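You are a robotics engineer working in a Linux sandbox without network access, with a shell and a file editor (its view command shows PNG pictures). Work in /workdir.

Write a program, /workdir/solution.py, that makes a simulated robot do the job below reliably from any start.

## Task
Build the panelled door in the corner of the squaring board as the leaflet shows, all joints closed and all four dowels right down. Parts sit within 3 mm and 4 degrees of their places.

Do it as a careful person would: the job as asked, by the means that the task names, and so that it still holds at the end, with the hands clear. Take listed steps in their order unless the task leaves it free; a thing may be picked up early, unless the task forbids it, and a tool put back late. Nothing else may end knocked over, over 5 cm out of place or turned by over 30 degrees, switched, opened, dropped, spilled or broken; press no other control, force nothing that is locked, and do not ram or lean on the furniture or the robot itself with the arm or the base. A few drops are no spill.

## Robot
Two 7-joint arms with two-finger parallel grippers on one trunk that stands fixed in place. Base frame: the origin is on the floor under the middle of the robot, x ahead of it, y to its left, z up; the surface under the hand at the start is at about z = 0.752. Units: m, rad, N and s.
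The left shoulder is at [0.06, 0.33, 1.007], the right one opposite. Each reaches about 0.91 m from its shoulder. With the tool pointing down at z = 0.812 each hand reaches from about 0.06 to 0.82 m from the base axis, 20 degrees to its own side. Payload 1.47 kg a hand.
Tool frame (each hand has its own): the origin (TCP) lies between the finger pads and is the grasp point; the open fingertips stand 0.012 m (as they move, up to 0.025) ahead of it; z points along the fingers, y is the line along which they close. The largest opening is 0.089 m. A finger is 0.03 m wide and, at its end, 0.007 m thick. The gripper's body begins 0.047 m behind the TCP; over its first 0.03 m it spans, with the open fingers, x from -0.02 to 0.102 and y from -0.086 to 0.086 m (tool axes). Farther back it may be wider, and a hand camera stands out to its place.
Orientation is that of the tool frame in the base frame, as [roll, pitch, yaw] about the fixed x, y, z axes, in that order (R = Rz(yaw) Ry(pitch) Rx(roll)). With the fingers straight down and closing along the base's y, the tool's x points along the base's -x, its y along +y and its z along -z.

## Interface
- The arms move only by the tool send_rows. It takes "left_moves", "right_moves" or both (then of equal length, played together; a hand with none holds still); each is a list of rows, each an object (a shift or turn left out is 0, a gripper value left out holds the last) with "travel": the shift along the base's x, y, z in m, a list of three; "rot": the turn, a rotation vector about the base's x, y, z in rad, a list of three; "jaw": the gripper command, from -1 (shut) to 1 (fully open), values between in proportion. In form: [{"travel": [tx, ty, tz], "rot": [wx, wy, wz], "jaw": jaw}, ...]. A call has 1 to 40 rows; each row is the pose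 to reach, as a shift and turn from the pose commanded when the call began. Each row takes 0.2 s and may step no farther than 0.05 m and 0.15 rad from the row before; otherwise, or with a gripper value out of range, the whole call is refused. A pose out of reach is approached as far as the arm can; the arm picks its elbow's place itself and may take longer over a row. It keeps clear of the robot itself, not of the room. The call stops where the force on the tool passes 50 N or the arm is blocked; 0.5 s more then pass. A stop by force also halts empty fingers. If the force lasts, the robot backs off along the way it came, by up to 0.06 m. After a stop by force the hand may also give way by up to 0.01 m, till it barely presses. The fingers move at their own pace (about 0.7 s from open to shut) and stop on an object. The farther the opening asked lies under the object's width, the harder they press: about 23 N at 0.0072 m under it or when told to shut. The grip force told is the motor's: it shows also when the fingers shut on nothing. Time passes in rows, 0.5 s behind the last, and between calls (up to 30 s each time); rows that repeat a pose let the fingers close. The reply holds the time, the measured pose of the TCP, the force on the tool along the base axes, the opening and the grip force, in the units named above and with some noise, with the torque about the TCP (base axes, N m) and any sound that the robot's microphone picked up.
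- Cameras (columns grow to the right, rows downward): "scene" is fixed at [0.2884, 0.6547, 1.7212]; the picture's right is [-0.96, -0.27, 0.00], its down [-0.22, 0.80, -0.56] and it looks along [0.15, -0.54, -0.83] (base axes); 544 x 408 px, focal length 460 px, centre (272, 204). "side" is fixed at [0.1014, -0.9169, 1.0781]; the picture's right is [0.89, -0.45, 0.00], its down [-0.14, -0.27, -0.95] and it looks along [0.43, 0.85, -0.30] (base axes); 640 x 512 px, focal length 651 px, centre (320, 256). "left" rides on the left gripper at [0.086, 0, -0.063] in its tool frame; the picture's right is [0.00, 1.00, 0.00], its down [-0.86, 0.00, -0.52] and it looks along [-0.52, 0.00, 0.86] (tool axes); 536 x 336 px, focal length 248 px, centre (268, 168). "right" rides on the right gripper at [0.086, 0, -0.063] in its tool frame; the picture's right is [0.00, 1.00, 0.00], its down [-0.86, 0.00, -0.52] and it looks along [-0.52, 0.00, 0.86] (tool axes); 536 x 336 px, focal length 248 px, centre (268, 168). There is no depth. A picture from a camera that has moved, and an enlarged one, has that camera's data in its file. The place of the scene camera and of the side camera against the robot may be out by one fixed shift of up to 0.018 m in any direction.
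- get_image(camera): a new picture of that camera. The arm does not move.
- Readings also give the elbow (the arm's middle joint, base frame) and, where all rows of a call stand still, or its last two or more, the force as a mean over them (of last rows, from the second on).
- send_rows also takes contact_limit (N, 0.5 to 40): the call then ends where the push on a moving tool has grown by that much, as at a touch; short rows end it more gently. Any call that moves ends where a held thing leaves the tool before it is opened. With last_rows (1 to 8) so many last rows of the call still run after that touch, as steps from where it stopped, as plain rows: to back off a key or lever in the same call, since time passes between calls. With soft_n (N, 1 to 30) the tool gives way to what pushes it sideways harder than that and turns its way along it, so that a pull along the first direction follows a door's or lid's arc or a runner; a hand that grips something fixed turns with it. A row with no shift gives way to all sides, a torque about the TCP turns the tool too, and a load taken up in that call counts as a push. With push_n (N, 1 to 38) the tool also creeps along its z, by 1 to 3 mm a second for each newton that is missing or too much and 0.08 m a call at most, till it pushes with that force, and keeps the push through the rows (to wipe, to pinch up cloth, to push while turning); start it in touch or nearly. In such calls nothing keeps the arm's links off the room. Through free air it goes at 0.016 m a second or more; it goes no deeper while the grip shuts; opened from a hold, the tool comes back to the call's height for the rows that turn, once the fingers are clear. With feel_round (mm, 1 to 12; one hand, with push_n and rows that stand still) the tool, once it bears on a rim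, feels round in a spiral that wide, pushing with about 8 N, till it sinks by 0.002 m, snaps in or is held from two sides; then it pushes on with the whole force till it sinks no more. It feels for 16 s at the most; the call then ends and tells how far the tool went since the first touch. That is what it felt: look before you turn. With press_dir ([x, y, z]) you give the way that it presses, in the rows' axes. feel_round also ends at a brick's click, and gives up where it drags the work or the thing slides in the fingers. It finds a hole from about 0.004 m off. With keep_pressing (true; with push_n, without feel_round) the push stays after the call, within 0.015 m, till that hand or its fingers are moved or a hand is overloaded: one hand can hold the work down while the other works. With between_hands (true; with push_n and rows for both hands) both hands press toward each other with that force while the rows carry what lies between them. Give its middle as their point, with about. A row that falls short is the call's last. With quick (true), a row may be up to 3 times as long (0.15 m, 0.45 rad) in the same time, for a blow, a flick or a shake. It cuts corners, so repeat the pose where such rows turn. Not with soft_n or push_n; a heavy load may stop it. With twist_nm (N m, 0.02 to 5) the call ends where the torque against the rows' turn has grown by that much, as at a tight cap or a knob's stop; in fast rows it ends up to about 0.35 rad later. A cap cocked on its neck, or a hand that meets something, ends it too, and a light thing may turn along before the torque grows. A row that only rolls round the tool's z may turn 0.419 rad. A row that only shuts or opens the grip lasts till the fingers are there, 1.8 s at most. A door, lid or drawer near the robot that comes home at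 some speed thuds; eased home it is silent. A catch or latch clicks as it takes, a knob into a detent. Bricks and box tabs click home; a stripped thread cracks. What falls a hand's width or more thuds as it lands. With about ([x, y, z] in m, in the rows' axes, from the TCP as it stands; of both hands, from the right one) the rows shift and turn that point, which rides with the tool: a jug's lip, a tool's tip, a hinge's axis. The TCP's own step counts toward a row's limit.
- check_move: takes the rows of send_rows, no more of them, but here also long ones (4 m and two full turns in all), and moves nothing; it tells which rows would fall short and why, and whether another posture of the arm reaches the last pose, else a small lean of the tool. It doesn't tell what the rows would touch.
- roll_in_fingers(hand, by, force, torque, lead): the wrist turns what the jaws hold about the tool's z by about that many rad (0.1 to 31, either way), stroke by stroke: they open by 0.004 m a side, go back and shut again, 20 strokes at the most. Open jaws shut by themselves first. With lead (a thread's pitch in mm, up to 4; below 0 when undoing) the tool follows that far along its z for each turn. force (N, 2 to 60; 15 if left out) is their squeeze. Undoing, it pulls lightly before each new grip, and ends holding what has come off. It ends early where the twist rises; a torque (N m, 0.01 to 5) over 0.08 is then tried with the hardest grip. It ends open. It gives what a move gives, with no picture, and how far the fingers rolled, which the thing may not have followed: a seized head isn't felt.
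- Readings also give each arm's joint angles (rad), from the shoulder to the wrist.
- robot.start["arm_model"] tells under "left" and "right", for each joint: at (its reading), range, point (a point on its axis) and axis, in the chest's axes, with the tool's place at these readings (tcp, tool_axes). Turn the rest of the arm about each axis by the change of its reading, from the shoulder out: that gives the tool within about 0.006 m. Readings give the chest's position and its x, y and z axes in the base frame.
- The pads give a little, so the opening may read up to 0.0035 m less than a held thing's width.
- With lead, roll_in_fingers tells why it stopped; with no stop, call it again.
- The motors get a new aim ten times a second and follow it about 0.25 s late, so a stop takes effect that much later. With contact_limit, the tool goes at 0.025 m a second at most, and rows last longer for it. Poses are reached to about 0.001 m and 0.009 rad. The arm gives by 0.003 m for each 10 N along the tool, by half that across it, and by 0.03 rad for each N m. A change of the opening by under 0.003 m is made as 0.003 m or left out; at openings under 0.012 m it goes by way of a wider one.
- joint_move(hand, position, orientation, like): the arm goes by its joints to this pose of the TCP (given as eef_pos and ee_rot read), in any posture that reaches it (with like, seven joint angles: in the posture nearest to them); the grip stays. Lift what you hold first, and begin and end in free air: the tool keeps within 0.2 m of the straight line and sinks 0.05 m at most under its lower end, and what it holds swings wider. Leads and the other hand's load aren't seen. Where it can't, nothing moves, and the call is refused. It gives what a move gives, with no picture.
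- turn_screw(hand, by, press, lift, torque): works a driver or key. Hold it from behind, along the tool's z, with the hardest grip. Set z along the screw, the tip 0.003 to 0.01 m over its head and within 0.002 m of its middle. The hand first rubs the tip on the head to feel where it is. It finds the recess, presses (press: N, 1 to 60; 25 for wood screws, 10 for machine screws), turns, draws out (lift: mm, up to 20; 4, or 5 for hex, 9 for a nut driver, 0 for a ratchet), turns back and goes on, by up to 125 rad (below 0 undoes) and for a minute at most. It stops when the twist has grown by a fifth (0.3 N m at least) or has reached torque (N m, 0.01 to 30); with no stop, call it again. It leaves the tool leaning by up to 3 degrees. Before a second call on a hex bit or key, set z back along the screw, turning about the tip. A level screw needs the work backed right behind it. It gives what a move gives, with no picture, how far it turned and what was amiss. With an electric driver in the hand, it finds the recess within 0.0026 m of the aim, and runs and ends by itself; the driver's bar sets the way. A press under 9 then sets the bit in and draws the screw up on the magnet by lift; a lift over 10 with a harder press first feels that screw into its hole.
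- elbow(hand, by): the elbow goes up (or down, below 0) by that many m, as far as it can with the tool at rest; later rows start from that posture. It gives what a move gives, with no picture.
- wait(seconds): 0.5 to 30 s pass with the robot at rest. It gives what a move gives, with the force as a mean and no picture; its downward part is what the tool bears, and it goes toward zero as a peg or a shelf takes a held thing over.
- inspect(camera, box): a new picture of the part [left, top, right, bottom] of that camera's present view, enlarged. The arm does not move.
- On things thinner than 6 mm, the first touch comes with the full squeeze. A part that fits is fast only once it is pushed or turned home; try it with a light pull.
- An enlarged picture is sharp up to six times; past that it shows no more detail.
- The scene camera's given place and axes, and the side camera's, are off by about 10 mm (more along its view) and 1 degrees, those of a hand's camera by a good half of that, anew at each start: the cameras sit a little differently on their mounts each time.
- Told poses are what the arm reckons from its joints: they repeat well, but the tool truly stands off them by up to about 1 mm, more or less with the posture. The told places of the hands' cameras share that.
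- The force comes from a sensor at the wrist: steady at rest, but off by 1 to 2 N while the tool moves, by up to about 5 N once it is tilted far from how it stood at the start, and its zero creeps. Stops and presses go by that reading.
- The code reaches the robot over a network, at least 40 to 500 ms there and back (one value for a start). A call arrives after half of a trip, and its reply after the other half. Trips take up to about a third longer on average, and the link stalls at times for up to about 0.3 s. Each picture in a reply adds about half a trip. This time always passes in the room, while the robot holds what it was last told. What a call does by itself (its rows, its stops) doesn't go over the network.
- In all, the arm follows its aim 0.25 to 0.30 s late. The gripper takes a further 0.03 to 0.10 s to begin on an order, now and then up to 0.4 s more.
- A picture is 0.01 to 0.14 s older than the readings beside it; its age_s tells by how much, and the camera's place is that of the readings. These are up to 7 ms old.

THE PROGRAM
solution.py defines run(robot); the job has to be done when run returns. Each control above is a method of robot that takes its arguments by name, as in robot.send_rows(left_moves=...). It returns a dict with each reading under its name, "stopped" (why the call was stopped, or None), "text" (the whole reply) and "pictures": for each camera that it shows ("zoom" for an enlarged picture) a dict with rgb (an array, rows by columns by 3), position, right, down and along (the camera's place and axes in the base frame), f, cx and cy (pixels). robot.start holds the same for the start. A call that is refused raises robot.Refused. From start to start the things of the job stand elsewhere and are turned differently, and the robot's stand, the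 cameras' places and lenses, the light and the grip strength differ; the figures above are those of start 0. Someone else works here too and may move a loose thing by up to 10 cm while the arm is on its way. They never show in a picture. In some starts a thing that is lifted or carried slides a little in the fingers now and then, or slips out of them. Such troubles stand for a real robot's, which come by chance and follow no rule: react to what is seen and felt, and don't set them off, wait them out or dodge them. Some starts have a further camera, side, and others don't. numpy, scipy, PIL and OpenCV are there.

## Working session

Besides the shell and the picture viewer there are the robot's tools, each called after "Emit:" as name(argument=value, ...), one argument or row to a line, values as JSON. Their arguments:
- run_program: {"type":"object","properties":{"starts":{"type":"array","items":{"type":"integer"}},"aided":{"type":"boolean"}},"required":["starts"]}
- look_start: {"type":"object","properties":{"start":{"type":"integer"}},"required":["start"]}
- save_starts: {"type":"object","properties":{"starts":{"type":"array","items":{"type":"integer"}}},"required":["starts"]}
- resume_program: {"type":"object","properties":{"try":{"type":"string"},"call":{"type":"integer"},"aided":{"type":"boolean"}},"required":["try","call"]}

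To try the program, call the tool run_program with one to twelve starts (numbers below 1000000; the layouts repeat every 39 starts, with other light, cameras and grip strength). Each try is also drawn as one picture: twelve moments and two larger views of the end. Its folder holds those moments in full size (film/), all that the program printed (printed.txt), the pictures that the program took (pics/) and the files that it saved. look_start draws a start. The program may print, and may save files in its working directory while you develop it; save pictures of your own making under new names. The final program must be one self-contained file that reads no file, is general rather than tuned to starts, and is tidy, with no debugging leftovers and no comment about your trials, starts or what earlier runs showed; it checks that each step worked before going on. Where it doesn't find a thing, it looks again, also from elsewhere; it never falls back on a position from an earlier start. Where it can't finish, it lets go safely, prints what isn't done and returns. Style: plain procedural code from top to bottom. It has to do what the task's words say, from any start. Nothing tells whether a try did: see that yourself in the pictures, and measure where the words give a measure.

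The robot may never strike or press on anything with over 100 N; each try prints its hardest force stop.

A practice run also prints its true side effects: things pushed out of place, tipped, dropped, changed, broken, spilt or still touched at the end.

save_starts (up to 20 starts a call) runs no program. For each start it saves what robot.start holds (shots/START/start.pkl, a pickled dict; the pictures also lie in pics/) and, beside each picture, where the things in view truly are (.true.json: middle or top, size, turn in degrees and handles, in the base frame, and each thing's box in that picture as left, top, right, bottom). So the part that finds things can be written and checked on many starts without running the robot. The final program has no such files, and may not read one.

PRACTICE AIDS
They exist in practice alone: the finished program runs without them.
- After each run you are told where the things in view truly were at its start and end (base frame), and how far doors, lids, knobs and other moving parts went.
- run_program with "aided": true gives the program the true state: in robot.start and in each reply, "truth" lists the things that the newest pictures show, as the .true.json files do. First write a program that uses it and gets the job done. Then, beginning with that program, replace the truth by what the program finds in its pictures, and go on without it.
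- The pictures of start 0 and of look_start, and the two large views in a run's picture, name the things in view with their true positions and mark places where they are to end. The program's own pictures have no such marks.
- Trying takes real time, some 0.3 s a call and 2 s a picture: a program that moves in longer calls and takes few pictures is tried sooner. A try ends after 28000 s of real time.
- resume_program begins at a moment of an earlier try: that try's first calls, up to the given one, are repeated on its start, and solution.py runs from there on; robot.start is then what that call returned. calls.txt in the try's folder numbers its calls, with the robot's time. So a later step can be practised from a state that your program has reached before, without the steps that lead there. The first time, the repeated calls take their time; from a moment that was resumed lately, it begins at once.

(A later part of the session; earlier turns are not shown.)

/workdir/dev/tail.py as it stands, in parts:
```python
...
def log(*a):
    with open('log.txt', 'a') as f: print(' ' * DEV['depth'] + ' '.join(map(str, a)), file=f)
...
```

```bash
cd /workdir && cut -c1-200 runs/013_start0/log.txt | sed -n '1,175p'
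```

```text
#1 l 26 L (330.2 520.0 1006.9 0.0) F [0.0, 0.2, -0.5] w 0.0887 0.1 j3,5,7 -0.35 -0.18 -0.44 t 6.1 
==== step 0 finding the parts after call 1 real 4 cpu 1
#2 r 26 L (459.8 -500.0 1036.0 0.1) F [-0.3, 0.4, 0.1] w 0.0887 0.0 j3,5,7 -0.36 0.03 -0.45 t 11.9 
#4 picture right
#5 r 9 L (700.2 -379.7 1035.9 -0.3) F [0.2, 0.7, 0.0] w 0.0887 0.1 j3,5,7 -0.22 0.13 -0.16 t 15.8 
#7 picture right
#8 r 10 L (430.3 -220.9 1036.0 -0.2) F [-0.3, 0.7, 0.1] w 0.0887 0.0 j3,5,7 0.03 -0.19 0.45 t 19.8 
#10 picture right
#11 r 9 L (640.5 -19.9 1036.1 0.2) F [-0.3, 0.4, 0.0] w 0.0887 0.1 j3,5,7 0.19 -0.38 0.74 t 23.6 
#13 picture right
#14 r 14 L (507.9 -119.4 948.9 -90.2) F [-0.4, 0.4, 0.1] w 0.0887 0.2 j3,5,7 0.03 -0.00 2.01 t 32.2 
#16 picture right
#17 r 13 L (551.4 -50.0 919.7 0.3) F [-0.6, 0.5, 0.0] w 0.0887 0.0 j3,5,7 0.20 -0.08 0.57 t 36.8 
#19 picture right
#20 r 13 L (507.7 17.8 948.7 90.1) F [-0.7, 0.5, 0.1] w 0.0887 0.1 j3,5,7 0.46 -0.17 -0.80 t 41.3 
#22 picture right
#23 r 19 L (330.2 -520.1 1006.9 -0.1) F [-0.5, 0.8, 0.2] w 0.0887 0.0 j3,5,7 -0.14 -0.07 -0.55 t 47.6 
#24 l 5 L (459.9 500.5 1035.9 -0.1) F [0.3, 0.1, -1.1] w 0.0887 0.0 j3,5,7 -0.37 0.02 -0.45 t 49.3 
#26 picture left
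#27 l 9 L (699.4 381.2 1036.5 0.2) F [0.5, -0.2, -1.3] w 0.0887 0.0 j3,5,7 -0.23 0.15 -0.18 t 53.8 
#29 picture left
#30 l 10 L (430.5 218.8 1035.9 -0.1) F [0.8, -0.1, -1.1] w 0.0887 0.0 j3,5,7 0.04 -0.18 0.45 t 58.6 
#32 picture left
#33 l 9 L B(6.9 74.6 284.0 179.7) F [0.4, -0.2, -1.0] w 0.0887 0.1 j3,5,7 0.21 -0.38 0.74 t 63.1 
#35 picture left
#36 l 14 L B(145.2 209.5 196.0 90.2) F [0.1, 0.2, 0.0] w 0.0887 0.1 j3,5,7 0.54 -0.32 -0.60 t 71.9 
#38 picture left
#39 l 13 L B(100.9 139.4 167.1 179.9) F [-0.2, -0.1, 0.2] w 0.0887 0.0 j3,5,7 0.24 -0.13 0.73 t 76.5 
#41 picture left
#42 l 13 L B(145.1 70.1 197.7 -89.9) F [0.3, -0.2, -0.1] w 0.0887 0.0 j3,5,7 0.02 -0.00 2.18 t 81.0 
#44 picture left
board [0.647  0.0955] 180 [0.84 0.98  nan] 0.0
leaflet [ 0.7474 -0.151 ] -8 [0.85 1.    nan] 0.0
stile [0.6952 0.2454] 1 [0.99 1.   0.88] 0.79
stile [0.5177 0.17  ] 1 [1.   1.   0.91] 0.79
end rail [0.3815 0.3591] 90 [1.   1.   0.97] 0.8
end rail [0.5251 0.4355] 143 [0.99 0.9  0.94] 0.74
lock rail [ 0.6199 -0.3854] 84 [1.  0.8 nan] 0.61
holder [0.6806 0.3694] 91 [1.   0.98  nan] 0.77
muntin [ 0.5451 -0.4191] 90 [0.98 0.94  nan] 0.72
muntin [ 0.4688 -0.5399] 7 [0.99 0.94  nan] 0.69
panel [ 0.5218 -0.2951] 69 [0.94 0.94  nan] 0.55
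panel [ 0.4047 -0.2823] 71 [0.98 0.99  nan] 0.54
panel [ 0.4786 -0.4299] 98 [0.95 0.89  nan] 0.52
panel [ 0.3879 -0.4203] 92 [0.88 0.92  nan] 0.49
dowel [0.703  0.3478] 91 0 0.0
dowel [0.659 0.347] 91 0 0.0
dowel [0.7023 0.3917] 91 0 0.0
dowel [0.6583 0.391 ] 91 0 0.0
offset [ 1.  -0.1]
==== step 1 the first stile after call 44 real 158 cpu 49
>take left stile cost 0.1 shift 0 z 27.1 ypr [0. 0. 0.] open 54 from (517.7 170.0 740.0 0.8) to B(220.0 156.0 0.0 90.0)
 #45 l 13 L (517.7 169.3 866.8 0.8) F [0.0, -0.1, -0.4] w 0.0887 0.1 j3,5,7 0.06 -0.01 0.36 t 115.5 
 #47 picture left
 confirm True stile (517.3 170.1 740.0 0.9) moved 0.4 [1. 1. 1.] 0.71 truth-est(-0.3 -0.1 0.0 0 tilt 0)
 #48 l 2 L (517.7 170.3 802.2 0.9) F [-0.2, -0.2, -0.2] w 0.0539 0.1 j3,5,7 0.05 -0.03 0.37 t 118.0 
 #49 l 1 L5 (517.4 170.9 767.4 0.9) F [-0.3, 0.4, 0.1] w 0.0539 0.1 j3,5,7 0.05 -0.03 0.38 t 120.1 
 #50 l 1 L (517.6 170.8 767.7 0.9) F [0.1, 0.2, 0.0] w 0.04 20.8 j3,5,7 0.05 -0.03 0.37 t 121.1 
<take True
>carry 
 #51 l 1 L (517.6 170.9 792.4 0.9) F [-0.4, 0.2, -1.1] w 0.04 19.8 j3,5,7 0.05 -0.03 0.37 t 122.1 
 #52 l 15 L B(220.3 155.9 47.1 90.2) F [-0.3, -0.1, -0.9] w 0.04 20.2 j3,5,7 0.40 -0.27 -0.57 t 126.2 
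 #53 l 1 L3 B(220.1 155.5 27.8 90.2) F [-0.1, -0.1, 0.9] w 0.04 20.0 j3,5,7 0.38 -0.29 -0.55 t 128.0 stopped in row 1 (left hand): the force on the tool changed by as much as was asked; the commanded 
 #54 l 1 L B(220.2 155.4 27.8 90.2) F [-0.1, 0.3, 0.2] w 0.0496 0.0 j3,5,7 0.38 -0.29 -0.55 t 129.0 
 #55 l 2 L B(219.8 155.3 77.3 90.2) F [0.0, 0.4, -0.8] w 0.0496 0.0 j3,5,7 0.42 -0.23 -0.59 t 130.1 
 #56 l 2 L B(220.0 155.0 127.4 90.2) F [0.2, -0.1, -0.3] w 0.0887 0.0 j3,5,7 0.45 -0.18 -0.63 t 131.7 
 #58 picture left
 confirm True stile B(220.8 155.9 0.0 90.2) moved 1.0 [1. 1. 1.] 0.71 truth-est(0.7 -0.1 0.0 -0 tilt 0)
>push ('B(40.0 155.9 0.0 180.0)', array([0.2093, 0.07  , 0.003 ]))
 #59 l 13 L B(264.0 155.9 62.0 179.8) F [0.6, 0.0, 0.2] w 0.0696 0.0 j3,5,7 0.22 -0.11 0.95 t 136.3 
 #60 l 2 L4 B(264.4 156.1 22.2 179.7) F [-0.2, 0.0, 0.0] w 0.0696 0.1 j3,5,7 0.20 -0.14 0.97 t 138.6 
 #61 l 40 L8 B(236.5 156.2 22.3 179.7) F [-0.1, 0.1, -0.3] w 0.0696 0.0 j3,5,7 0.19 -0.14 0.93 t 141.0 stopped in row 9 (left hand): the force on the tool changed by as much as was asked; the commande
 #62 l 3 L B(242.7 155.1 71.2 -179.9) F [0.2, 0.2, -0.5] w 0.0696 0.0 j3,5,7 0.21 -0.10 0.92 t 142.3 
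<push short 181.8
#63 l 3 L B(226.1 155.7 134.5 -179.8) F [-0.2, -0.3, -0.9] w 0.0887 0.2 j3,5,7 0.14 -0.41 1.19 t 143.6 
#65 picture left
confirm True stile B(198.5 155.9 0.0 89.7) moved 3.3 [1. 1. 1.] 1.0 truth-est(-0.3 -0.4 0.0 0 tilt 0)
>take left stile cost 0.1 shift 0 z 27.1 ypr [0. 0. 0.] open 54 from B(198.5 155.9 0.0 89.7) to B(220.0 156.0 0.0 90.0)
 #66 l 13 L B(198.3 155.8 126.7 89.7) F [-0.2, 0.0, -0.1] w 0.0887 0.0 j3,5,7 0.37 -0.17 -0.68 t 148.2 
 #68 picture left
 confirm True stile B(198.5 155.5 0.0 89.7) moved 0.4 [1. 1. 1.] 0.73 truth-est(0.1 -0.4 0.0 0 tilt 0)
 #69 l 2 L B(198.9 156.0 62.4 89.8) F [-0.1, -0.1, 0.2] w 0.0536 0.0 j3,5,7 0.35 -0.22 -0.64 t 150.7 
 #70 l 1 L5 B(198.8 155.6 26.8 89.8) F [0.0, 0.2, 0.2] w 0.0536 0.0 j3,5,7 0.32 -0.25 -0.62 t 152.7 
 #71 l 1 L B(198.9 155.6 26.8 89.8) F [0.3, 0.2, 0.3] w 0.04 20.9 j3,5,7 0.32 -0.25 -0.61 t 153.7 
<take True
>carry 
 #72 l 1 L B(198.8 155.8 51.8 89.8) F [-0.3, -0.2, -1.2] w 0.04 20.3 j3,5,7 0.34 -0.23 -0.63 t 154.7 
 #73 l 1 L B(220.2 155.7 47.0 89.8) F [-0.3, -0.5, -1.6] w 0.04 20.4 j3,5,7 0.35 -0.23 -0.60 t 155.7 
 #74 l 1 L3 B(219.7 156.1 27.2 89.8) F [-0.7, 0.1, 0.1] w 0.04 20.7 j3,5,7 0.34 -0.25 -0.58 t 157.5 stopped in row 1 (left hand): the force on the tool changed by as much as was asked; the commanded p
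 #75 l 1 L B(219.8 156.0 27.1 89.8) F [-0.1, 0.1, 0.2] w 0.0496 0.0 j3,5,7 0.34 -0.25 -0.58 t 159.6 
 #76 l 2 L B(220.8 155.4 76.9 89.8) F [-0.3, 0.1, -0.3] w 0.0496 0.1 j3,5,7 0.37 -0.20 -0.62 t 160.7 
 #77 l 2 L B(220.8 155.7 127.2 89.8) F [-0.5, 0.1, -0.4] w 0.0887 0.0 j3,5,7 0.39 -0.15 -0.65 t 161.9 
 #79 picture left
 confirm True stile B(220.0 156.2 0.0 89.8) moved 0.4 [1. 1. 1.] 0.71 truth-est(0.4 -0.9 0.0 0 tilt 0)
>push ('B(40.0 156.2 0.0 180.0)', array([0.2085, 0.07  , 0.003 ]))
 #80 l 13 L B(263.2 156.1 61.5 -179.8) F [-0.2, -0.3, 0.0] w 0.0696 0.1 j3,5,7 0.18 -0.08 0.94 t 166.5 
 #81 l 2 L4 B(263.5 156.0 21.8 -179.9) F [0.0, 0.5, 0.0] w 0.0696 0.0 j3,5,7 0.16 -0.11 0.95 t 168.8 
 #82 l 40 L8 B(103.8 157.2 21.5 -179.9) F [-0.4, 0.4, -0.3] w 0.0696 0.1 j3,5,7 0.12 -0.10 0.74 t 178.2 
 #83 l 13 L8 B(54.6 157.4 21.9 180.0) F [-5.9, 0.7, 2.2] w 0.0699 0.2 j3,5,7 0.11 -0.10 0.68 t 181.4 
 !! OFF [-2.9 -1.2  0.2] [-0.002  0.007 -0.001]
 #84 l 3 L B(60.6 157.1 71.7 -179.9) F [0.1, 0.4, 0.3] w 0.0696 0.0 j3,5,7 0.11 -0.09 0.69 t 182.8 
<push short 0.0
>push ('B(22.0 290.0 0.0 -90.0)', array([0.0192, 0.01  ]))
 #85 l 23 L (331.5 519.6 1007.8 0.0) F [-0.1, 0.0, -0.4] w 0.0887 0.1 j3,5,7 -0.30 -0.15 -0.47 t 189.0 
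 #86 r 15 L B(21.9 325.0 75.0 -90.2) F [-0.3, 0.5, 0.2] w 0.0104 0.1 j3,5,7 0.17 -0.10 -1.33 t 193.6 
 #87 r 2 L4 B(21.5 324.0 34.8 -90.2) F [-0.3, 0.2, 0.2] w 0.0104 0.0 j3,5,7 0.16 -0.12 -1.31 t 196.6 
 #88 r 6 L8 B(21.4 305.2 35.5 -90.2) F [-1.3, -4.7, 1.2] w 0.0107 0.6 j3,5,7 0.17 -0.13 -1.28 t 198.5 
 !! OFF [ 0.6 -3.5  0.4] [ 0.006 -0.    -0.003]
 #89 r 3 L B(21.5 310.5 85.4 -90.1) F [-0.5, 0.3, 0.1] w 0.0104 0.1 j3,5,7 0.18 -0.11 -1.30 t 199.9 
<push short 0.5
>push ('B(40.0 145.5 0.0 180.0)', array([0.008, 0.07 , 0.003]))
 #90 r 13 L B(62.3 146.4 62.4 179.9) F [-0.7, 0.3, 0.2] w 0.0705 0.1 j3,5,7 -0.05 0.03 0.47 t 203.2 
 #91 r 2 L4 B(62.2 145.9 21.9 -179.9) F [-0.5, 0.4, 0.0] w 0.0705 0.0 j3,5,7 -0.04 0.04 0.46 t 205.4 
 #92 r 3 L8 B(55.5 145.4 21.8 -180.0) F [-0.7, 0.8, 0.3] w 0.0708 0.6 j3,5,7 -0.04 0.04 0.46 t 206.9 stopped in row 3 (right hand): the force on the tool changed by as much as was asked; the commanded
 #93 r 3 L B(60.3 145.8 71.6 -180.0) F [-0.5, -0.2, -0.1] w 0.0705 0.0 j3,5,7 -0.04 0.03 0.47 t 208.2 
<push short 0.9
#94 r 3 L B(44.7 146.1 134.0 179.9) F [-0.3, 0.1, 0.2] w 0.0887 0.1 j3,5,7 -0.14 -0.16 0.64 t 209.5 
#96 picture right
confirm True stile B(20.2 145.9 0.0 90.1) moved 0.8 [1. 1. 1.] 1.0 truth-est(0.5 -0.7 0.0 -0 tilt 0)
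==== step 2 the left rail after call 96 real 343 cpu 52
#97 r 19 L (330.1 -520.2 1006.7 0.0) F [-0.2, 0.5, 0.0] w 0.0887 0.1 j3,5,7 -0.48 -0.27 -0.36 t 215.9 
#98 l 21 L (357.3 317.7 857.7 150.1) F [0.0, 0.7, 0.0] w 0.0887 0.1 j3,5,7 0.58 0.36 2.39 t 220.8 
#100 picture left
confirm True end rail (381.0 358.8 740.0 90.5) moved 0.6 [1. 1. 1.] 1.0 truth-est(0.2 -0.1 0.0 1 tilt 0)
groove 1 -0.018 truth-est(0.2 -0.1 0.0 1 tilt 0)
#101 l 21 L (424.5 359.5 856.7 0.1) F [-0.1, 0.2, 0.0] w 0.0887 0.1 j3,5,7 0.13 0.03 -0.10 t 227.2 
#103 picture left
confirm True end rail (381.4 359.0 740.0 90.5) moved 0.5 [1. 1. 1.] 1.0 truth-est(0.0 0.4 0.0 0 tilt 0)
groove -1 0.531 truth-est(0.0 0.4 0.0 0 tilt 0)
>take left end rail cost 0.3 shift 0 z 27.1 ypr [0. 0. 0.] open 54 from (381.4 359.0 740.0 90.5) to B(150.0 45.0 0.0 180.0)
 #104 l 13 L (381.9 359.1 866.6 90.2) F [-0.2, 0.0, -0.3] w 0.0887 0.3 j3,5,7 0.31 0.15 1.37 t 231.9 
 #106 picture left
 confirm True end rail (381.2 359.1 740.0 90.6) moved 0.2 [1. 1. 1.] 1.0 truth-est(-0.1 0.2 0.0 0 tilt 0)
 #107 l 2 L (381.4 358.7 802.5 90.4) F [0.0, 0.3, -0.2] w 0.0536 0.1 j3,5,7 0.34 0.11 1.41 t 234.3 
 #108 l 1 L5 (380.6 358.9 767.3 90.4) F [0.4, 0.2, -0.2] w 0.0536 0.0 j3,5,7 0.35 0.03 1.47 t 236.4 
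 #109 l 1 L (381.1 359.0 767.5 90.4) F [-0.1, 0.3, -0.4] w 0.04 19.9 j3,5,7 0.35 0.02 1.47 t 237.4 
<take True
>carry 
 #110 l 1 L (381.0 358.9 792.3 90.4) F [0.3, 0.2, -1.0] w 0.04 19.9 j3,5,7 0.34 0.09 1.42 t 239.1 
 #111 l 15 L B(149.9 44.1 47.7 180.0) F [0.0, 0.2, -0.4] w 0.04 19.8 j3,5,7 0.63 -0.41 0.85 t 243.7 
 #112 l 1 L3 B(151.3 44.5 27.4 180.0) F [0.1, -0.3, -0.1] w 0.04 19.8 j3,5,7 0.59 -0.44 0.87 t 245.5 stopped in row 1 (left hand): the force on the tool changed by as much as was asked; the commanded 
 #113 l 1 L B(151.3 44.5 27.4 180.0) F [0.0, 0.1, -0.3] w 0.0505 0.0 j3,5,7 0.59 -0.44 0.87 t 247.3 
 #114 l 2 L B(151.3 44.8 76.6 180.0) F [0.2, 0.8, -0.7] w 0.0505 0.0 j3,5,7 0.65 -0.35 0.81 t 248.4 
 #115 l 2 L B(151.7 45.2 126.9 180.0) F [-0.1, 0.5, -0.4] w 0.0884 0.0 j3,5,7 0.69 -0.26 0.75 t 249.4 
 #117 picture left
 confirm True end rail B(151.4 44.4 0.0 179.9) moved 0.0 [1. 1. 1.] 1.0 truth-est(-0.5 -0.2 0.0 0 tilt 0)
>take left end rail cost 2.4 shift 0 z 38.1 ypr [0. 0. 0.] open 54 from B(151.4 44.4 0.0 179.9) to B(101.0 20.0 0.0 180.0)
 #118 l 1 L B(151.2 43.9 137.6 180.0) F [0.2, 0.3, -0.5] w 0.0884 0.0 j3,5,7 0.70 -0.24 0.74 t 255.5 
 #120 picture left
 confirm True end rail B(151.6 44.2 0.0 179.9) moved 0.3 [1. 1. 1.] 1.0 truth-est(-0.3 -0.4 0.0 0 tilt 0)
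 #121 l 2 L B(152.4 44.8 73.7 179.8) F [0.1, 0.4, -0.1] w 0.0545 0.1 j3,5,7 0.63 -0.34 0.81 t 257.9 
 #122 l 1 L5 B(152.3 44.9 38.3 180.0) F [0.0, 0.3, -0.4] w 0.0545 0.1 j3,5,7 0.58 -0.40 0.85 t 259.9 
 #123 l 1 L B(152.4 44.8 38.0 180.0) F [-0.1, 0.2, -0.5] w 0.04 22.7 j3,5,7 0.58 -0.40 0.85 t 261.5 
<take True
#124 l 5 L8 B(140.1 28.1 37.9 180.0) F [0.3, 0.3, -0.2] w 0.04 22.3 j3,5,7 0.60 -0.41 0.82 t 263.2 
#125 l 3 L4 B(140.0 20.5 38.3 180.0) F [0.0, -0.3, -0.5] w 0.04 22.2 j3,5,7 0.60 -0.41 0.80 t 264.8 stopped in row 3 (left hand): the force on the tool changed by as much as was asked; the commanded p
#126 l 1 L8 B(136.8 20.6 37.9 180.0) F [-0.1, 0.3, -0.6] w 0.04 22.6 j3,5,7 0.59 -0.41 0.80 t 265.6 
#127 l 10 L8 B(102.1 20.5 38.0 180.0) F [-1.1, 0.3, -0.5] w 0.04 23.6 j3,5,7 0.56 -0.42 0.77 t 268.6 stopped in row 10 (left hand): the force on the tool changed by as much as was asked; the commanded
#128 l 1 L B(101.8 20.6 38.3 180.0) F [-0.2, 0.2, -0.5] w 0.0505 0.0 j3,5,7 0.56 -0.42 0.77 t 269.6 
#129 l 2 L B(101.5 20.8 88.3 180.0) F [0.2, 0.4, -0.5] w 0.0505 0.1 j3,5,7 0.61 -0.35 0.72 t 270.8 
#130 l 2 L B(100.9 20.6 138.3 -179.9) F [-0.3, 0.6, -0.7] w 0.0887 0.1 j3,5,7 0.63 -0.28 0.68 t 271.9 
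#132 picture left
confirm True end rail B(101.2 20.6 0.0 -179.9) moved 1.1 [1. 1. 1.] 0.76 truth-est(-0.8 0.1 0.0 -0 tilt 0)
==== step 3 the right rail after call 132 real 438 cpu 58
#133 l 17 L (489.0 406.4 857.0 -120.2) F [0.1, 0.8, -0.2] w 0.0887 0.1 j3,5,7 0.78 -0.07 -2.22 t 277.3 
#135 picture left
confirm True end rail (525.2 435.7 740.0 142.4) moved 0.2 [1. 1. 1.] 1.0 truth-est(0.3 -0.1 0.0 1 tilt 0)
groove 1 -0.001 truth-est(0.3 -0.1 0.0 1 tilt 0)
#136 l 24 L (543.9 478.1 857.2 45.2) F [-0.5, 0.5, -0.2] w 0.0887 0.1 j3,5,7 0.39 -0.14 0.59 t 284.3 
#138 picture left
confirm True end rail (525.5 435.9 740.0 142.6) moved 0.4 [1. 1. 1.] 1.0 truth-est(0.4 0.2 0.0 0 tilt 0)
groove -1 0.318 truth-est(0.4 0.2 0.0 0 tilt 0)
>take left end rail cost 0.1 shift 0 z 27.1 ypr [180.   0.   0.] open 54 from (525.5 435.9 740.0 142.6) to B(150.0 260.0 0.0 -0.0)
 #139 l 12 L (525.8 435.7 866.8 -37.5) F [-0.3, 0.9, -0.2] w 0.0887 0.1 j3,5,7 0.62 -0.15 -0.77 t 288.7 
 #141 picture left
```

```bash
cd /workdir && sed -n '175,999p' runs/013_start0/log.txt | sed 's/ j3,5,7 [-0-9. ]* t / t /; s/stopped in row \([0-9]*\) ([a-z]* hand): the force on the tool changed.*/STOP\1/' | grep -v picture | cut -c1-170 | sed -n '22,260p' | grep -v ' L B\| L (\| L5 '
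```

```text
#160 l 10 L8 B(101.2 271.0 27.5 179.8) F [-0.5, 0.7, -0.4] w 0.04 20.8 t 318.2 STOP10
confirm True end rail B(101.0 270.3 0.0 0.0) moved 0.6 [1. 1. 1.] 0.76 truth-est(0.8 0.2 0.0 0 tilt 0)
==== step 4 the lock rail after call 165 real 514 cpu 59
>take right lock rail cost 1.0 shift 0 z 27.1 ypr [0. 0. 0.] open 54 from (619.9 -385.4 740.0 83.6) to B(150.0 145.0 0.0 180.0)
 confirm True lock rail (620.3 -385.8 740.0 83.7) moved 0.5 [ 1.  1. nan] 1.0 truth-est(-0.3 0.3 0.0 0 tilt 0)
<take True
>carry 
 #175 r 1 L3 B(150.3 144.8 27.3 179.8) F [-0.5, -0.2, 0.9] w 0.04 18.9 t 344.9 STOP1
 confirm True lock rail B(150.6 144.7 0.0 179.8) moved 0.3 [ 1.  1. nan] 1.0 truth-est(-0.3 0.1 0.0 0 tilt 0)
>take right lock rail cost 0.1 shift 0 z 27.1 ypr [0. 0. 0.] open 54 from B(150.6 144.7 0.0 179.8) to B(101.0 145.0 0.0 180.0)
 confirm True lock rail B(150.5 144.5 0.0 179.8) moved 0.2 [ 1.  1. nan] 1.0 truth-est(-0.4 -0.1 0.0 0 tilt 0)
<take True
#187 r 4 L8 B(136.1 145.9 26.9 -179.7) F [-0.2, 0.3, 0.0] w 0.04 20.0 t 357.6 
#188 r 10 L8 B(100.4 145.0 26.7 -179.8) F [-1.1, 0.2, 0.2] w 0.04 19.1 t 360.7 STOP10
confirm True lock rail B(100.8 144.6 0.0 -179.9) moved 0.5 [ 1.  1. nan] 0.82 truth-est(-1.1 0.1 0.0 -0 tilt 0)
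==== step 5 the left far panel after call 193 real 579 cpu 61
>take right panel cost 0.2 shift 0 z 24.4 ypr [0. 0. 0.] open 72 from (404.7 -282.3 740.0 71.2) to B(235.0 82.5 0.0 -90.0)
 confirm True panel (404.7 -282.3 740.0 71.4) moved 0.1 [0.93 0.73  nan] 0.87 truth-est(-0.9 0.4 0.0 -179 tilt 0)
<take True
>carry 
 #202 r 1 L3 B(234.8 82.2 25.2 -89.8) F [0.0, 0.5, 0.6] w 0.058 18.2 t 380.4 STOP1
 confirm True panel B(234.5 82.4 0.0 -89.8) moved 0.4 [0.84 0.82  nan] 0.84 truth-est(-0.2 0.4 0.0 180 tilt 0)
>take right panel cost 0.1 shift 0 z 24.4 ypr [0. 0. 0.] open 72 from B(234.5 82.4 0.0 -89.8) to B(165.0 82.5 0.0 -90.0)
 confirm True panel B(234.6 82.2 0.0 -89.8) moved 0.2 [0.91 0.82  nan] 0.88 truth-est(-0.4 0.3 0.0 180 tilt 0)
<take True
#214 r 3 L8 B(226.2 82.9 24.9 -90.2) F [-0.9, 0.2, 0.3] w 0.058 18.5 t 392.7 
#215 r 16 L8 B(164.9 82.9 24.9 -90.4) F [-1.3, 0.2, 0.1] w 0.058 18.8 t 396.6 
confirm True panel B(164.9 83.2 0.0 -90.2) moved 0.4 [0.88 0.89  nan] 0.69 truth-est(-0.4 0.1 0.0 -180 tilt 0)
>push ('B(92.0 83.2 0.0 180.0)', array([0.11, 0.05, 0.  ]))
 #222 r 2 L4 B(217.2 83.5 25.9 -180.0) F [-0.3, -0.2, 0.4] w 0.0499 0.1 t 406.7 
 #223 r 28 L8 B(106.7 83.6 25.7 -180.0) F [-0.8, 0.0, -0.1] w 0.0499 0.1 t 413.0 
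<push short 0.0
confirm True panel B(62.2 82.2 0.0 90.2) moved 1.3 [0.95 1.    nan] 0.48 truth-est(0.3 -0.7 0.0 -0 tilt 0)
==== step 6 the right far panel after call 227 real 659 cpu 63
>take right panel cost 0.2 shift 0 z 24.4 ypr [0. 0. 0.] open 72 from (521.8 -295.1 740.0 68.8) to B(235.0 207.5 0.0 -90.0)
 confirm True panel (521.7 -295.2 740.0 69.0) moved 0.1 [0.89 0.89  nan] 0.89 truth-est(-1.0 0.3 0.0 -180 tilt 0)
<take True
>carry 
 #236 r 1 L3 B(234.9 207.6 24.0 -90.2) F [-0.8, 0.0, 0.8] w 0.058 18.3 t 431.9 STOP1
 confirm True panel B(234.4 206.8 0.0 -90.2) moved 0.8 [0.94 0.82  nan] 0.9 truth-est(-0.8 0.4 0.0 -180 tilt 0)
>take right panel cost 0.2 shift 0 z 24.4 ypr [0. 0. 0.] open 72 from B(234.4 206.8 0.0 -90.2) to B(165.0 207.5 0.0 -90.0)
 confirm True panel B(234.3 207.2 0.0 -90.1) moved 0.4 [0.88 0.84  nan] 0.87 truth-est(-0.4 0.6 0.0 -180 tilt 0)
<take True
#248 r 3 L8 B(226.2 207.5 25.4 -90.2) F [-0.1, 0.0, 0.6] w 0.058 18.0 t 444.1 
#249 r 16 L8 B(165.3 208.1 25.4 -90.2) F [-1.3, 0.1, 0.1] w 0.058 18.0 t 447.9 
confirm True panel B(164.7 208.1 0.0 -90.0) moved 0.6 [0.91 0.89  nan] 0.72 truth-est(-0.5 0.2 0.0 -180 tilt 0)
>push ('B(92.0 208.1 0.0 180.0)', array([0.1097, 0.05  , 0.    ]))
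 #256 r 2 L4 B(216.8 208.2 26.2 179.9) F [-0.4, 0.1, 0.0] w 0.0499 0.0 t 458.1 
 #257 r 28 L8 B(107.4 207.5 26.5 179.9) F [-0.5, 0.0, 0.3] w 0.0499 0.1 t 464.3 
<push short 0.8
confirm True panel B(62.8 207.5 0.0 90.1) moved 1.1 [0.95 1.    nan] 0.49 truth-est(0.0 -1.0 0.0 -0 tilt 0)
==== step 7 the left muntin after call 261 real 736 cpu 65
>take right muntin cost 0.1 shift 0 z 27.9 ypr [0. 0. 0.] open 44 from (468.8 -539.9 740.0 7.1) to B(235.0 82.5 0.0 -90.0)
 confirm True muntin (469.8 -541.0 740.0 7.0) moved 1.5 [ 1.  1. nan] 1.0 truth-est(-1.8 0.2 0.0 -180 tilt 0)
<take True
>carry 
 #270 r 1 L3 B(235.2 82.5 27.5 -89.8) F [-0.5, 0.0, 0.7] w 0.0299 18.8 t 486.3 STOP1
 confirm True muntin B(235.0 81.7 0.0 -90.0) moved 0.9 [ 1.  1. nan] 1.0 truth-est(-0.9 -0.1 0.0 -180 tilt 0)
>take right muntin cost 0.1 shift 0 z 27.9 ypr [0. 0. 0.] open 44 from B(235.0 81.7 0.0 -90.0) to B(140.0 82.5 0.0 -90.0)
 confirm True muntin B(234.7 81.4 0.0 -90.0) moved 0.5 [ 1.  1. nan] 1.0 truth-est(-1.2 0.2 0.0 -180 tilt 0)
<take True
#282 r 3 L8 B(225.4 82.8 27.6 -90.2) F [-0.7, -0.1, 0.6] w 0.0299 20.4 t 499.2 
#283 r 6 L8 B(204.4 83.7 27.5 -90.2) F [-0.5, 0.0, 0.5] w 0.0299 20.3 t 501.1 
#284 r 7 L8 B(180.2 83.6 27.7 -90.2) F [-0.6, -0.1, 0.2] w 0.0299 19.8 t 503.1 
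#285 r 1 L4 B(181.1 81.5 27.6 -90.2) F [-0.8, 0.1, 0.2] w 0.0299 20.2 t 504.0 
#286 r 2 L4 B(180.7 88.1 27.6 -90.2) F [-1.1, 1.1, 0.4] w 0.0299 19.8 t 505.0 
#287 r 1 L4 B(180.0 84.4 27.8 -90.2) F [-0.5, 0.4, 0.1] w 0.0299 19.9 t 505.8 
#288 r 4 L8 B(164.4 84.4 27.5 -90.2) F [-0.7, 0.2, 0.3] w 0.0299 20.2 t 507.3 
#289 r 7 L8 B(139.8 83.3 27.6 -90.2) F [-0.5, 0.3, 0.1] w 0.0299 20.1 t 509.3 
confirm False muntin B(139.6 83.1 0.0 -90.1) moved 0.4 [ 1. nan nan] 0.8 truth-est(-2.4 0.3 0.0 -180 tilt 0)
>find_again ('right', 'muntin', 'B(140.0 83.1 0.0 -90.2)')
 confirm False muntin B(139.7 83.1 0.0 -90.0) moved 0.2 [0.94  nan  nan] 0.75 truth-est(-2.4 0.2 0.0 -180 tilt 0)
 confirm False muntin B(139.4 83.1 0.0 -90.2) moved 0.6 [ 1. nan nan] 0.8 truth-est(-2.4 0.5 0.0 -180 tilt 0)
 confirm False muntin B(139.7 83.1 0.0 -90.3) moved 0.3 [0.97  nan  nan] 0.78 truth-est(-2.4 0.3 0.0 -180 tilt 0)
 confirm False muntin B(139.7 83.1 0.0 -90.0) moved 0.3 [ 1. nan nan] 0.8 truth-est(-2.4 0.2 0.0 -180 tilt 0)
==== end 307 real 863 cpu 76
```

```bash
cd /workdir && cat > dev/lg.sh <<'E'
#!/bin/bash
# compact log: lg.sh run [from-step-regex]
sed -n "/==== step ${2:-0} /,/==== step ${3:-99} /p" /workdir/runs/$1/log.txt | sed 's/ j3,5,7 [-0-9. ]* t / t /; s/stopped in row \([0-9]*\) ([a-z]* hand): the force on the tool changed.*/STOP\1/' | grep -v ' picture ' | cut -c1-180
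E
chmod +x dev/lg.sh; dev/lg.sh 013_start2 3 | grep -v '#' | head -70; echo; dev/lg.sh 013_start1 1 | grep -v '#' | grep -v 'confirm True\|<take True\|>carry' | head -70
```

```text
==== step 3 the right rail after call 120 real 428 cpu 61
confirm True end rail (788.8 334.2 740.0 42.7) moved 0.6 [1. 1. 1.] 1.0 truth-est(1.4 -0.2 0.0 -180 tilt 0)
groove 1 0.585 truth-est(1.4 -0.2 0.0 -180 tilt 0)
confirm True end rail (789.5 335.3 740.0 42.9) moved 1.3 [1. 1. 1.] 0.94 truth-est(0.1 -0.6 0.0 -180 tilt 0)
groove -1 0.024 truth-est(0.1 -0.6 0.0 -180 tilt 0)
>take left end rail cost 0.5 shift 4 z 29.3 ypr [180. -10.   0.] open 54 from (789.5 335.3 740.0 -137.1) to B(150.0 260.0 0.0 0.0)
 confirm True end rail (788.7 335.0 740.0 -137.2) moved 0.9 [1. 1. 1.] 1.0 truth-est(-1.0 0.9 0.0 0 tilt 0)
<take True
>carry 
 !! OFF [15.5 23.6 24.5] [0.003 0.001 0.038]
 confirm True end rail B(135.9 234.8 0.0 2.2) moved 1.9 [1. 1. 1.] 1.0 truth-est(-1.7 0.5 0.0 -0 tilt 0)
>take left end rail cost 0.1 shift 0 z 27.1 ypr [180.   0.   0.] open 54 from B(135.9 234.8 0.0 2.2) to B(150.0 260.0 0.0 0.0)
 !! OFF [-17.7  -1.1   0.6] [-0.001 -0.147  0.009]
 confirm True end rail B(135.9 235.2 0.0 2.2) moved 0.5 [1.   1.   0.94] 0.99 truth-est(-1.7 0.0 0.0 -0 tilt 0)
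 !! OFF [-15.4   1.   61.4] [-0.005 -0.136  0.008]
 !! OFF [-15.1   0.6  61.1] [-0.005 -0.136  0.008]
 !! OFF [-14.7   1.7   7.6] [-0.005 -0.136  0.008]
 >find_again ('left', 'end rail', 'B(135.9 235.2 0.0 2.2)')
  !! OFF [-15.1   1.9   7.1] [-0.004 -0.14   0.008]
  confirm True end rail B(136.0 235.1 0.0 2.1) moved 0.2 [1. 1. 1.] 1.0 truth-est(-1.8 0.1 0.0 -0 tilt 0)
 <find_again ('B(136.0 235.1 0.0 2.1)', 'truth-est(-1.8 0.1 0.0 -0 tilt 0)')
<take False
>take left end rail cost 0.1 shift 0 z 27.1 ypr [180.   0.   0.] open 54 from B(136.0 235.1 0.0 2.1) to B(150.0 260.0 0.0 0.0)
 !! OFF [-8.1 -0.1 27.9] [-0.008 -0.194 -0.009]
 confirm True end rail B(135.6 235.3 0.0 2.2) moved 0.4 [1. 1. 1.] 1.0 truth-est(-1.4 -0.0 0.0 -0 tilt 0)
 !! OFF [-6.8  1.7 88.5] [-0.004 -0.181 -0.007]
 !! OFF [-7.   1.3 88.6] [-0.004 -0.181 -0.007]
 !! OFF [-6.4  2.3 33.4] [-0.008 -0.183  0.001]
 >find_again ('left', 'end rail', 'B(135.6 235.3 0.0 2.2)')
  !! OFF [-6.8  3.2 33.2] [-0.008 -0.184  0.   ]
  confirm True end rail B(135.8 235.2 0.0 2.0) moved 0.2 [1. 1. 1.] 1.0 truth-est(-1.6 0.0 0.0 0 tilt 0)
 <find_again ('B(135.8 235.2 0.0 2.0)', 'truth-est(-1.6 0.0 0.0 0 tilt 0)')
<take False
>take left end rail cost 0.1 shift 0 z 27.1 ypr [180.   0.   0.] open 54 from B(135.8 235.2 0.0 2.0) to B(150.0 260.0 0.0 0.0)
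 !! OFF [-5.1  1.2 37.2] [-0.005 -0.211 -0.011]
 confirm True end rail B(135.7 235.1 0.0 2.2) moved 0.2 [1. 1. 1.] 1.0 truth-est(-1.5 0.2 0.0 -0 tilt 0)
 !! OFF [-3.9  1.6 96.1] [-0.01  -0.201 -0.012]
 !! OFF [-4.2  1.9 95.7] [-0.007 -0.194 -0.014]
 !! OFF [-3.1  2.7 41. ] [-0.011 -0.197 -0.006]
 >find_again ('left', 'end rail', 'B(135.7 235.1 0.0 2.2)')
  !! OFF [-3.   3.3 40.4] [-0.013 -0.196 -0.012]
  confirm True end rail B(135.7 235.0 0.0 2.0) moved 0.1 [1. 1. 1.] 1.0 truth-est(-1.5 0.3 0.0 0 tilt 0)
 <find_again ('B(135.7 235.0 0.0 2.0)', 'truth-est(-1.5 0.3 0.0 0 tilt 0)')
<take False
>take left end rail cost 0.1 shift 0 z 27.1 ypr [180.   0.   0.] open 54 from B(135.7 235.0 0.0 2.0) to B(150.0 260.0 0.0 0.0)
 !! OFF [-3.3  1.9 40.7] [-0.    -0.216 -0.008]
 confirm True end rail B(135.9 235.0 0.0 2.2) moved 0.3 [1. 1. 1.] 1.0 truth-est(-1.7 0.3 0.0 -0 tilt 0)
 !! OFF [-0.9  3.6 94.2] [-0.002 -0.199 -0.004]
 !! OFF [-0.7  3.9 93.6] [-0.002 -0.199 -0.004]
 !! OFF [-0.   5.  39.1] [-0.011 -0.195 -0.003]
 >find_again ('left', 'end rail', 'B(135.9 235.0 0.0 2.2)')
  !! OFF [-0.4  5.4 38.8] [-0.006 -0.194 -0.004]
  confirm True end rail B(135.7 235.0 0.0 2.0) moved 0.2 [1. 1. 1.] 1.0 truth-est(-1.5 0.3 0.0 0 tilt 0)
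 <find_again ('B(135.7 235.0 0.0 2.0)', 'truth-est(-1.5 0.3 0.0 0 tilt 0)')
<take False
>take left end rail cost 0.1 shift 0 z 27.1 ypr [180.   0.   0.] open 54 from B(135.7 235.0 0.0 2.0) to B(150.0 260.0 0.0 0.0)
 !! OFF [-3.5  2.7 38. ] [-0.007 -0.204 -0.01 ]
 confirm True end rail B(135.8 235.0 0.0 2.2) moved 0.1 [1. 1. 1.] 1.0 truth-est(-1.6 0.3 0.0 -0 tilt 0)
 !! OFF [-1.6  2.8 96. ] [-0.004 -0.197 -0.004]
 !! OFF [-2.4  3.2 96. ] [-0.002 -0.197 -0.004]
 !! OFF [-1.   4.5 41.2] [-0.004 -0.197 -0.006]
 >find_again ('left', 'end rail', 'B(135.8 235.0 0.0 2.2)')
  !! OFF [-0.9  4.4 40.9] [-0.009 -0.196 -0.002]
  confirm True end rail B(135.8 235.1 0.0 2.1) moved 0.1 [1. 1. 1.] 1.0 truth-est(-1.6 0.2 0.0 -0 tilt 0)
 <find_again ('B(135.8 235.1 0.0 2.1)', 'truth-est(-1.6 0.2 0.0 -0 tilt 0)')
<take False
>take left end rail cost 0.1 shift 0 z 27.1 ypr [180.   0.   0.] open 54 from B(135.8 235.1 0.0 2.1) to B(150.0 260.0 0.0 0.0)
 !! OFF [-3.6  1.8 39.8] [-0.002 -0.213 -0.018]
 confirm True end rail B(136.0 235.3 0.0 2.2) moved 0.3 [1. 1. 1.] 1.0 truth-est(-1.8 -0.1 0.0 -0 tilt 0)
 !! OFF [-3.1  3.1 98.3] [-0.007 -0.203 -0.011]

==== step 1 the first stile after call 44 real 175 cpu 53
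>take left stile cost 0.5 shift 0 z 27.1 ypr [180.   0.   0.] open 54 from (669.3 163.4 740.0 -177.5) to B(220.0 156.0 0.0 90.0)
>push ('B(40.0 156.0 0.0 180.0)', array([0.2083, 0.07  , 0.003 ]))
<push short 88.8
>take right stile cost 0.2 shift 0 z 27.1 ypr [180.   0.   0.] open 54 from B(107.3 155.7 0.0 90.3) to B(220.0 156.0 0.0 90.0)
>push ('B(40.0 156.1 0.0 180.0)', array([0.2088, 0.07  , 0.003 ]))
<push short 194.3
>take right stile cost 0.2 shift 0 z 27.1 ypr [180.   0.   0.] open 54 from B(211.3 156.1 0.0 89.8) to B(220.0 156.0 0.0 90.0)
>push ('B(40.0 155.3 0.0 180.0)', array([0.209, 0.07 , 0.003]))
<push short 196.0
>take right stile cost 0.2 shift 0 z 27.1 ypr [180.   0.   0.] open 54 from B(212.7 155.1 0.0 89.7) to B(220.0 156.0 0.0 90.0)
>push ('B(40.0 155.5 0.0 180.0)', array([0.2085, 0.07  , 0.003 ]))
<push short -0.4
>push ('B(22.0 290.0 0.0 -90.0)', array([0.0185, 0.01  ]))
 !! OFF [ 0.5 -3.1  0.9] [-0.002  0.002 -0.   ]
<push short 0.1
>push ('B(40.0 145.1 0.0 180.0)', array([0.008, 0.07 , 0.003]))
<push short -0.6
==== step 2 the left rail after call 138 real 481 cpu 56
groove 1 0.477 truth-est(2.1 -1.7 0.0 180 tilt 0)
groove -1 -0.014 truth-est(1.6 -0.6 0.0 -180 tilt 0)
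>take left end rail cost 0.7 shift 0 z 27.1 ypr [180.   0.   0.] open 54 from (641.3 505.9 740.0 -157.0) to B(150.0 45.0 0.0 180.0)
>take left end rail cost 2.4 shift 0 z 38.1 ypr [0. 0. 0.] open 54 from B(147.1 44.9 0.0 179.9) to B(101.0 20.0 0.0 180.0)
==== step 3 the right rail after call 174 real 601 cpu 64
groove 1 1.158 truth-est(0.4 -1.2 0.0 -180 tilt 0)
groove -1 nan truth-est(0.2 -0.6 0.0 -180 tilt 0)
groove 1 1.297 truth-est(0.3 -0.8 0.0 -180 tilt 0)
groove -1 0.469 truth-est(0.3 -0.9 0.0 -180 tilt 0)
>take right end rail cost 3.5 shift -0 z 35.5 ypr [180.   0.  -7.] open 56 from B(324.5 33.3 -12.0 91.5) to B(150.0 260.0 0.0 -0.0)
>take right end rail cost 0.0 shift 0 z 27.1 ypr [180.   0.   0.] open 54 from B(150.4 259.4 0.0 0.1) to B(101.0 270.0 0.0 -0.0)
==== step 4 the lock rail after call 214 real 729 cpu 73
>take right lock rail cost 0.0 shift 0 z 27.1 ypr [0. 0. 0.] open 54 from (717.4 -259.0 740.0 24.9) to B(150.0 145.0 0.0 180.0)
>take right lock rail cost 0.0 shift 0 z 27.1 ypr [0. 0. 0.] open 54 from B(149.9 145.2 0.0 -180.0) to B(101.0 145.0 0.0 180.0)
==== step 5 the left far panel after call 241 real 792 cpu 74
>take right panel cost 0.3 shift 0 z 24.4 ypr [0. 0. 0.] open 72 from (559.9 -297.3 740.0 84.2) to B(235.0 82.5 0.0 -90.0)
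>take right panel cost 0.2 shift 0 z 24.4 ypr [0. 0. 0.] open 72 from B(235.1 82.9 0.0 -90.0) to B(165.0 82.5 0.0 -90.0)
>push ('B(92.0 83.5 0.0 180.0)', array([0.1106, 0.05  , 0.    ]))
<push short 0.2
==== step 6 the right far panel after call 275 real 881 cpu 76
>take right panel cost 0.4 shift 0 z 24.4 ypr [0. 0. 0.] open 72 from (461.5 -295.5 740.0 92.7) to B(235.0 207.5 0.0 -90.0)
>take right panel cost 0.3 shift 0 z 24.4 ypr [0. 0. 0.] open 72 from B(235.4 207.0 0.0 -89.7) to B(165.0 207.5 0.0 -90.0)
>push ('B(92.0 208.1 0.0 180.0)', array([0.1106, 0.05  , 0.    ]))
<push short -0.3
==== step 7 the left muntin after call 309 real 971 cpu 78
>take right muntin cost 0.2 shift 0 z 27.9 ypr [180.   0.   0.] open 44 from (742.0 -417.9 740.0 107.2) to B(235.0 82.5 0.0 90.0)
>take right muntin cost 0.2 shift 0 z 27.9 ypr [180.   0.   0.] open 44 from B(234.7 83.2 0.0 89.8) to B(140.0 82.5 0.0 90.0)
confirm False muntin B(140.2 84.1 0.0 90.1) moved 0.0 [ 1. nan nan] 0.8 truth-est(0.9 0.6 0.0 -0 tilt 0)
>find_again ('right', 'muntin', 'B(140.2 84.1 0.0 90.0)')
 confirm False muntin B(140.5 84.1 0.0 89.9) moved 0.3 [0.81  nan  nan] 0.65 truth-est(0.9 0.9 0.0 0 tilt 0)
 confirm False muntin B(140.4 84.1 0.0 89.9) moved 0.2 [ 1. nan nan] 0.8 truth-est(0.9 0.8 0.0 0 tilt 0)
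 confirm False muntin B(140.6 84.1 0.0 90.1) moved 0.4 [ 1. nan nan] 0.8 truth-est(0.9 1.0 0.0 -0 tilt 0)
 confirm False muntin B(142.1 84.1 0.0 90.3) moved 1.9 [ 1. nan nan] 0.8 truth-est(1.0 2.5 0.0 -0 tilt 0)
==== end 355 real 1127 cpu 91
```

```bash
cd /workdir && sed -n '/==== step 3 /,$p' runs/013_start2/log.txt | grep -v picture | cut -c1-330 | sed -n '1,32p'; sed -n '/==== step 1 /,/==== step 2/p' runs/013_start1/log.txt | grep 'L8\|L4' | cut -c1-260;  sed -n '/==== step 3 /,/==== step 4/p' runs/013_start1/log.txt | grep picture | head -4
```

```text
==== step 3 the right rail after call 120 real 428 cpu 61
#121 l 17 L (743.1 356.0 857.2 120.0) F [-0.2, -0.3, -0.3] w 0.0887 0.1 j3,5,7 -2.46 -0.58 2.29 t 263.6 
confirm True end rail (788.8 334.2 740.0 42.7) moved 0.6 [1. 1. 1.] 1.0 truth-est(1.4 -0.2 0.0 -180 tilt 0)
groove 1 0.585 truth-est(1.4 -0.2 0.0 -180 tilt 0)
#124 l 30 L (757.2 324.3 858.0 -90.0) F [0.0, -0.2, 0.1] w 0.0887 0.0 j3,5,7 -2.02 -1.01 -1.25 t 272.1 
confirm True end rail (789.5 335.3 740.0 42.9) moved 1.3 [1. 1. 1.] 0.94 truth-est(0.1 -0.6 0.0 -180 tilt 0)
groove -1 0.024 truth-est(0.1 -0.6 0.0 -180 tilt 0)
>take left end rail cost 0.5 shift 4 z 29.3 ypr [180. -10.   0.] open 54 from (789.5 335.3 740.0 -137.1) to B(150.0 260.0 0.0 0.0)
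 #127 l 19 L (773.2 320.1 867.7 43.0) F [-0.2, -0.5, -0.2] w 0.0887 0.1 j3,5,7 -2.33 -0.86 1.12 t 278.2 
 confirm True end rail (788.7 335.0 740.0 -137.2) moved 0.9 [1. 1. 1.] 1.0 truth-est(-1.0 0.9 0.0 0 tilt 0)
 #130 l 2 L (781.4 327.9 803.4 43.0) F [-0.1, -0.5, -0.4] w 0.054 0.0 j3,5,7 -2.35 -0.92 1.13 t 280.9 
 #131 l 1 L5 (786.0 333.0 769.7 43.0) F [-0.2, -0.5, -0.2] w 0.054 0.0 j3,5,7 -2.37 -0.94 1.13 t 282.9 
 #132 l 1 L (785.9 332.5 769.5 43.0) F [-0.2, -0.6, -0.1] w 0.04 23.7 j3,5,7 -2.37 -0.94 1.13 t 284.0 
<take True
>carry 
 #133 l 1 L (786.2 332.3 794.5 43.0) F [0.2, -0.6, -0.6] w 0.04 23.6 j3,5,7 -2.35 -0.93 1.12 t 285.0 
 #134 l 19 L B(138.7 236.4 73.8 -177.8) F [0.3, -0.4, -1.0] w 0.04 23.8 j3,5,7 -1.60 -1.57 1.40 t 289.7  left hand out of reach, approached as far as the arm can: row 18 (row 18: joint 1 at its end (1 is at the shoulder); short by 0.028 m and 0.035 rad)
 !! OFF [15.5 23.6 24.5] [0.003 0.001 0.038]
 #135 l 2 L3 B(139.0 236.4 29.4 -177.8) F [-0.1, -0.5, -0.1] w 0.04 23.2 j3,5,7 -1.66 -1.61 1.42 t 292.6 stopped in row 2 (left hand): the force on the tool changed by as much as was asked; the commanded pose now li
 #136 l 1 L B(139.0 236.4 29.4 -177.8) F [-0.1, -0.3, -0.3] w 0.0504 0.0 j3,5,7 -1.66 -1.61 1.42 t 293.7 
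 #137 l 2 L B(147.9 236.8 78.8 -177.8) F [-0.1, -0.5, -0.4] w 0.0504 0.0 j3,5,7 -1.61 -1.54 1.42 t 294.8 
 #138 l 2 L B(155.8 235.7 127.3 -177.8) F [0.3, -0.3, -0.5] w 0.0887 0.1 j3,5,7 -1.55 -1.48 1.42 t 295.8 
 confirm True end rail B(135.9 234.8 0.0 2.2) moved 1.9 [1. 1. 1.] 1.0 truth-est(-1.7 0.5 0.0 -0 tilt 0)
>take left end rail cost 0.1 shift 0 z 27.1 ypr [180.   0.   0.] open 54 from B(135.9 234.8 0.0 2.2) to B(150.0 260.0 0.0 0.0)
 #141 l 2 L B(153.6 235.9 127.7 -177.3) F [0.0, -0.5, -0.2] w 0.0887 0.1 j3,5,7 -1.58 -1.43 1.40 t 298.1  left hand out of reach, approached as far as the arm can: row 1 (row 1: joint 1 at its end (1 is at the shoulder); short by 0.007 m and 0.052 rad)
 !! OFF [-17.7  -1.1   0.6] [-0.001 -0.147  0.009]
 confirm True end rail B(135.9 235.2 0.0 2.2) moved 0.5 [1.   1.   0.94] 0.99 truth-est(-1.7 0.0 0.0 -0 tilt 0)
 #144 l 2 L B(151.2 234.3 123.5 -177.3) F [0.1, -0.4, -0.4] w 0.054 0.1 j3,5,7 -1.61 -1.40 1.38 t 301.0  left hand out of reach, approached as far as the arm can: row 1 (row 1: joint 1 at its end (1 is at the shoulder); short by 0.03 m and 0.07 rad)
 !! OFF [-15.4   1.   61.4] [-0.005 -0.136  0.008]
 #145 l 1 L5 B(150.9 234.7 88.2 -177.3) F [-0.1, -0.3, -0.1] w 0.054 0.0 j3,5,7 -1.66 -1.43 1.40 t 303.1 
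 !! OFF [-15.1   0.6  61.1] [-0.005 -0.136  0.008]
 #146 l 1 L B(151.4 234.6 88.9 -177.3) F [0.0, -0.5, -0.2] w 0.0308 0.0 j3,5,7 -1.65 -1.43 1.40 t 304.1 
 #61 r 2 L4 B(262.7 155.4 21.9 -179.7) F [-0.2, 0.1, 0.2] w 0.0698 0.0 j3,5,7 0.34 -0.23 0.72 t 161.4 
 #62 r 40 L8 B(143.4 155.9 22.0 -179.7) F [0.0, 0.1, 0.2] w 0.0698 0.1 j3,5,7 0.31 -0.26 0.61 t 168.7 stopped in row 32 (right hand): the force on the tool changed by as much as was asked; the commanded pose now 
 #82 r 2 L4 B(263.2 156.0 21.6 179.8) F [-0.2, -0.1, 0.3] w 0.0694 0.1 j3,5,7 0.37 -0.25 0.74 t 202.7 
 #83 r 40 L8 B(248.8 156.3 21.2 179.8) F [-0.5, 0.2, 0.1] w 0.0694 0.1 j3,5,7 0.36 -0.25 0.73 t 204.8 stopped in row 6 (right hand): the force on the tool changed by as much as was asked; the commanded pose now l
 #103 r 2 L4 B(263.3 155.9 21.3 179.6) F [-0.4, 0.0, 0.3] w 0.0706 0.1 j3,5,7 0.26 -0.18 0.70 t 237.1 
 #104 r 40 L8 B(250.6 155.5 22.0 179.6) F [-0.6, -0.1, 0.3] w 0.0706 0.0 j3,5,7 0.26 -0.18 0.69 t 238.9 stopped in row 5 (right hand): the force on the tool changed by as much as was asked; the commanded pose now l
 #124 r 2 L4 B(263.1 155.3 21.3 -179.9) F [-0.6, 0.0, 0.4] w 0.0694 0.0 j3,5,7 0.19 -0.13 0.66 t 271.7 
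 #125 r 40 L8 B(103.3 156.1 21.8 -179.9) F [-1.1, -0.1, 0.4] w 0.0698 0.2 j3,5,7 0.14 -0.13 0.50 t 280.7 
 #126 r 13 L8 B(54.1 155.6 21.5 179.9) F [-1.0, 0.1, 0.4] w 0.0698 0.3 j3,5,7 0.13 -0.12 0.46 t 284.6 stopped in row 13 (right hand): the force on the tool changed by as much as was asked; the commanded pose now 
 #129 r 2 L4 B(22.0 323.2 34.7 -89.9) F [-0.2, 0.0, 0.2] w 0.0101 0.2 j3,5,7 0.37 -0.34 -1.25 t 292.4 
 #130 r 6 L8 B(21.5 304.8 36.0 -90.0) F [-0.1, -3.8, 1.5] w 0.0101 0.2 j3,5,7 0.37 -0.34 -1.23 t 294.5 
 #133 r 2 L4 B(63.0 144.9 21.9 179.8) F [-0.1, 0.2, 0.5] w 0.0698 0.1 j3,5,7 0.10 -0.10 0.47 t 302.5 
 #134 r 3 L8 B(54.0 145.3 21.7 179.9) F [-6.6, -1.4, 1.9] w 0.0698 0.5 j3,5,7 0.10 -0.10 0.46 t 304.0 
#177 picture left
#180 picture left
#183 picture left
#186 picture left
```

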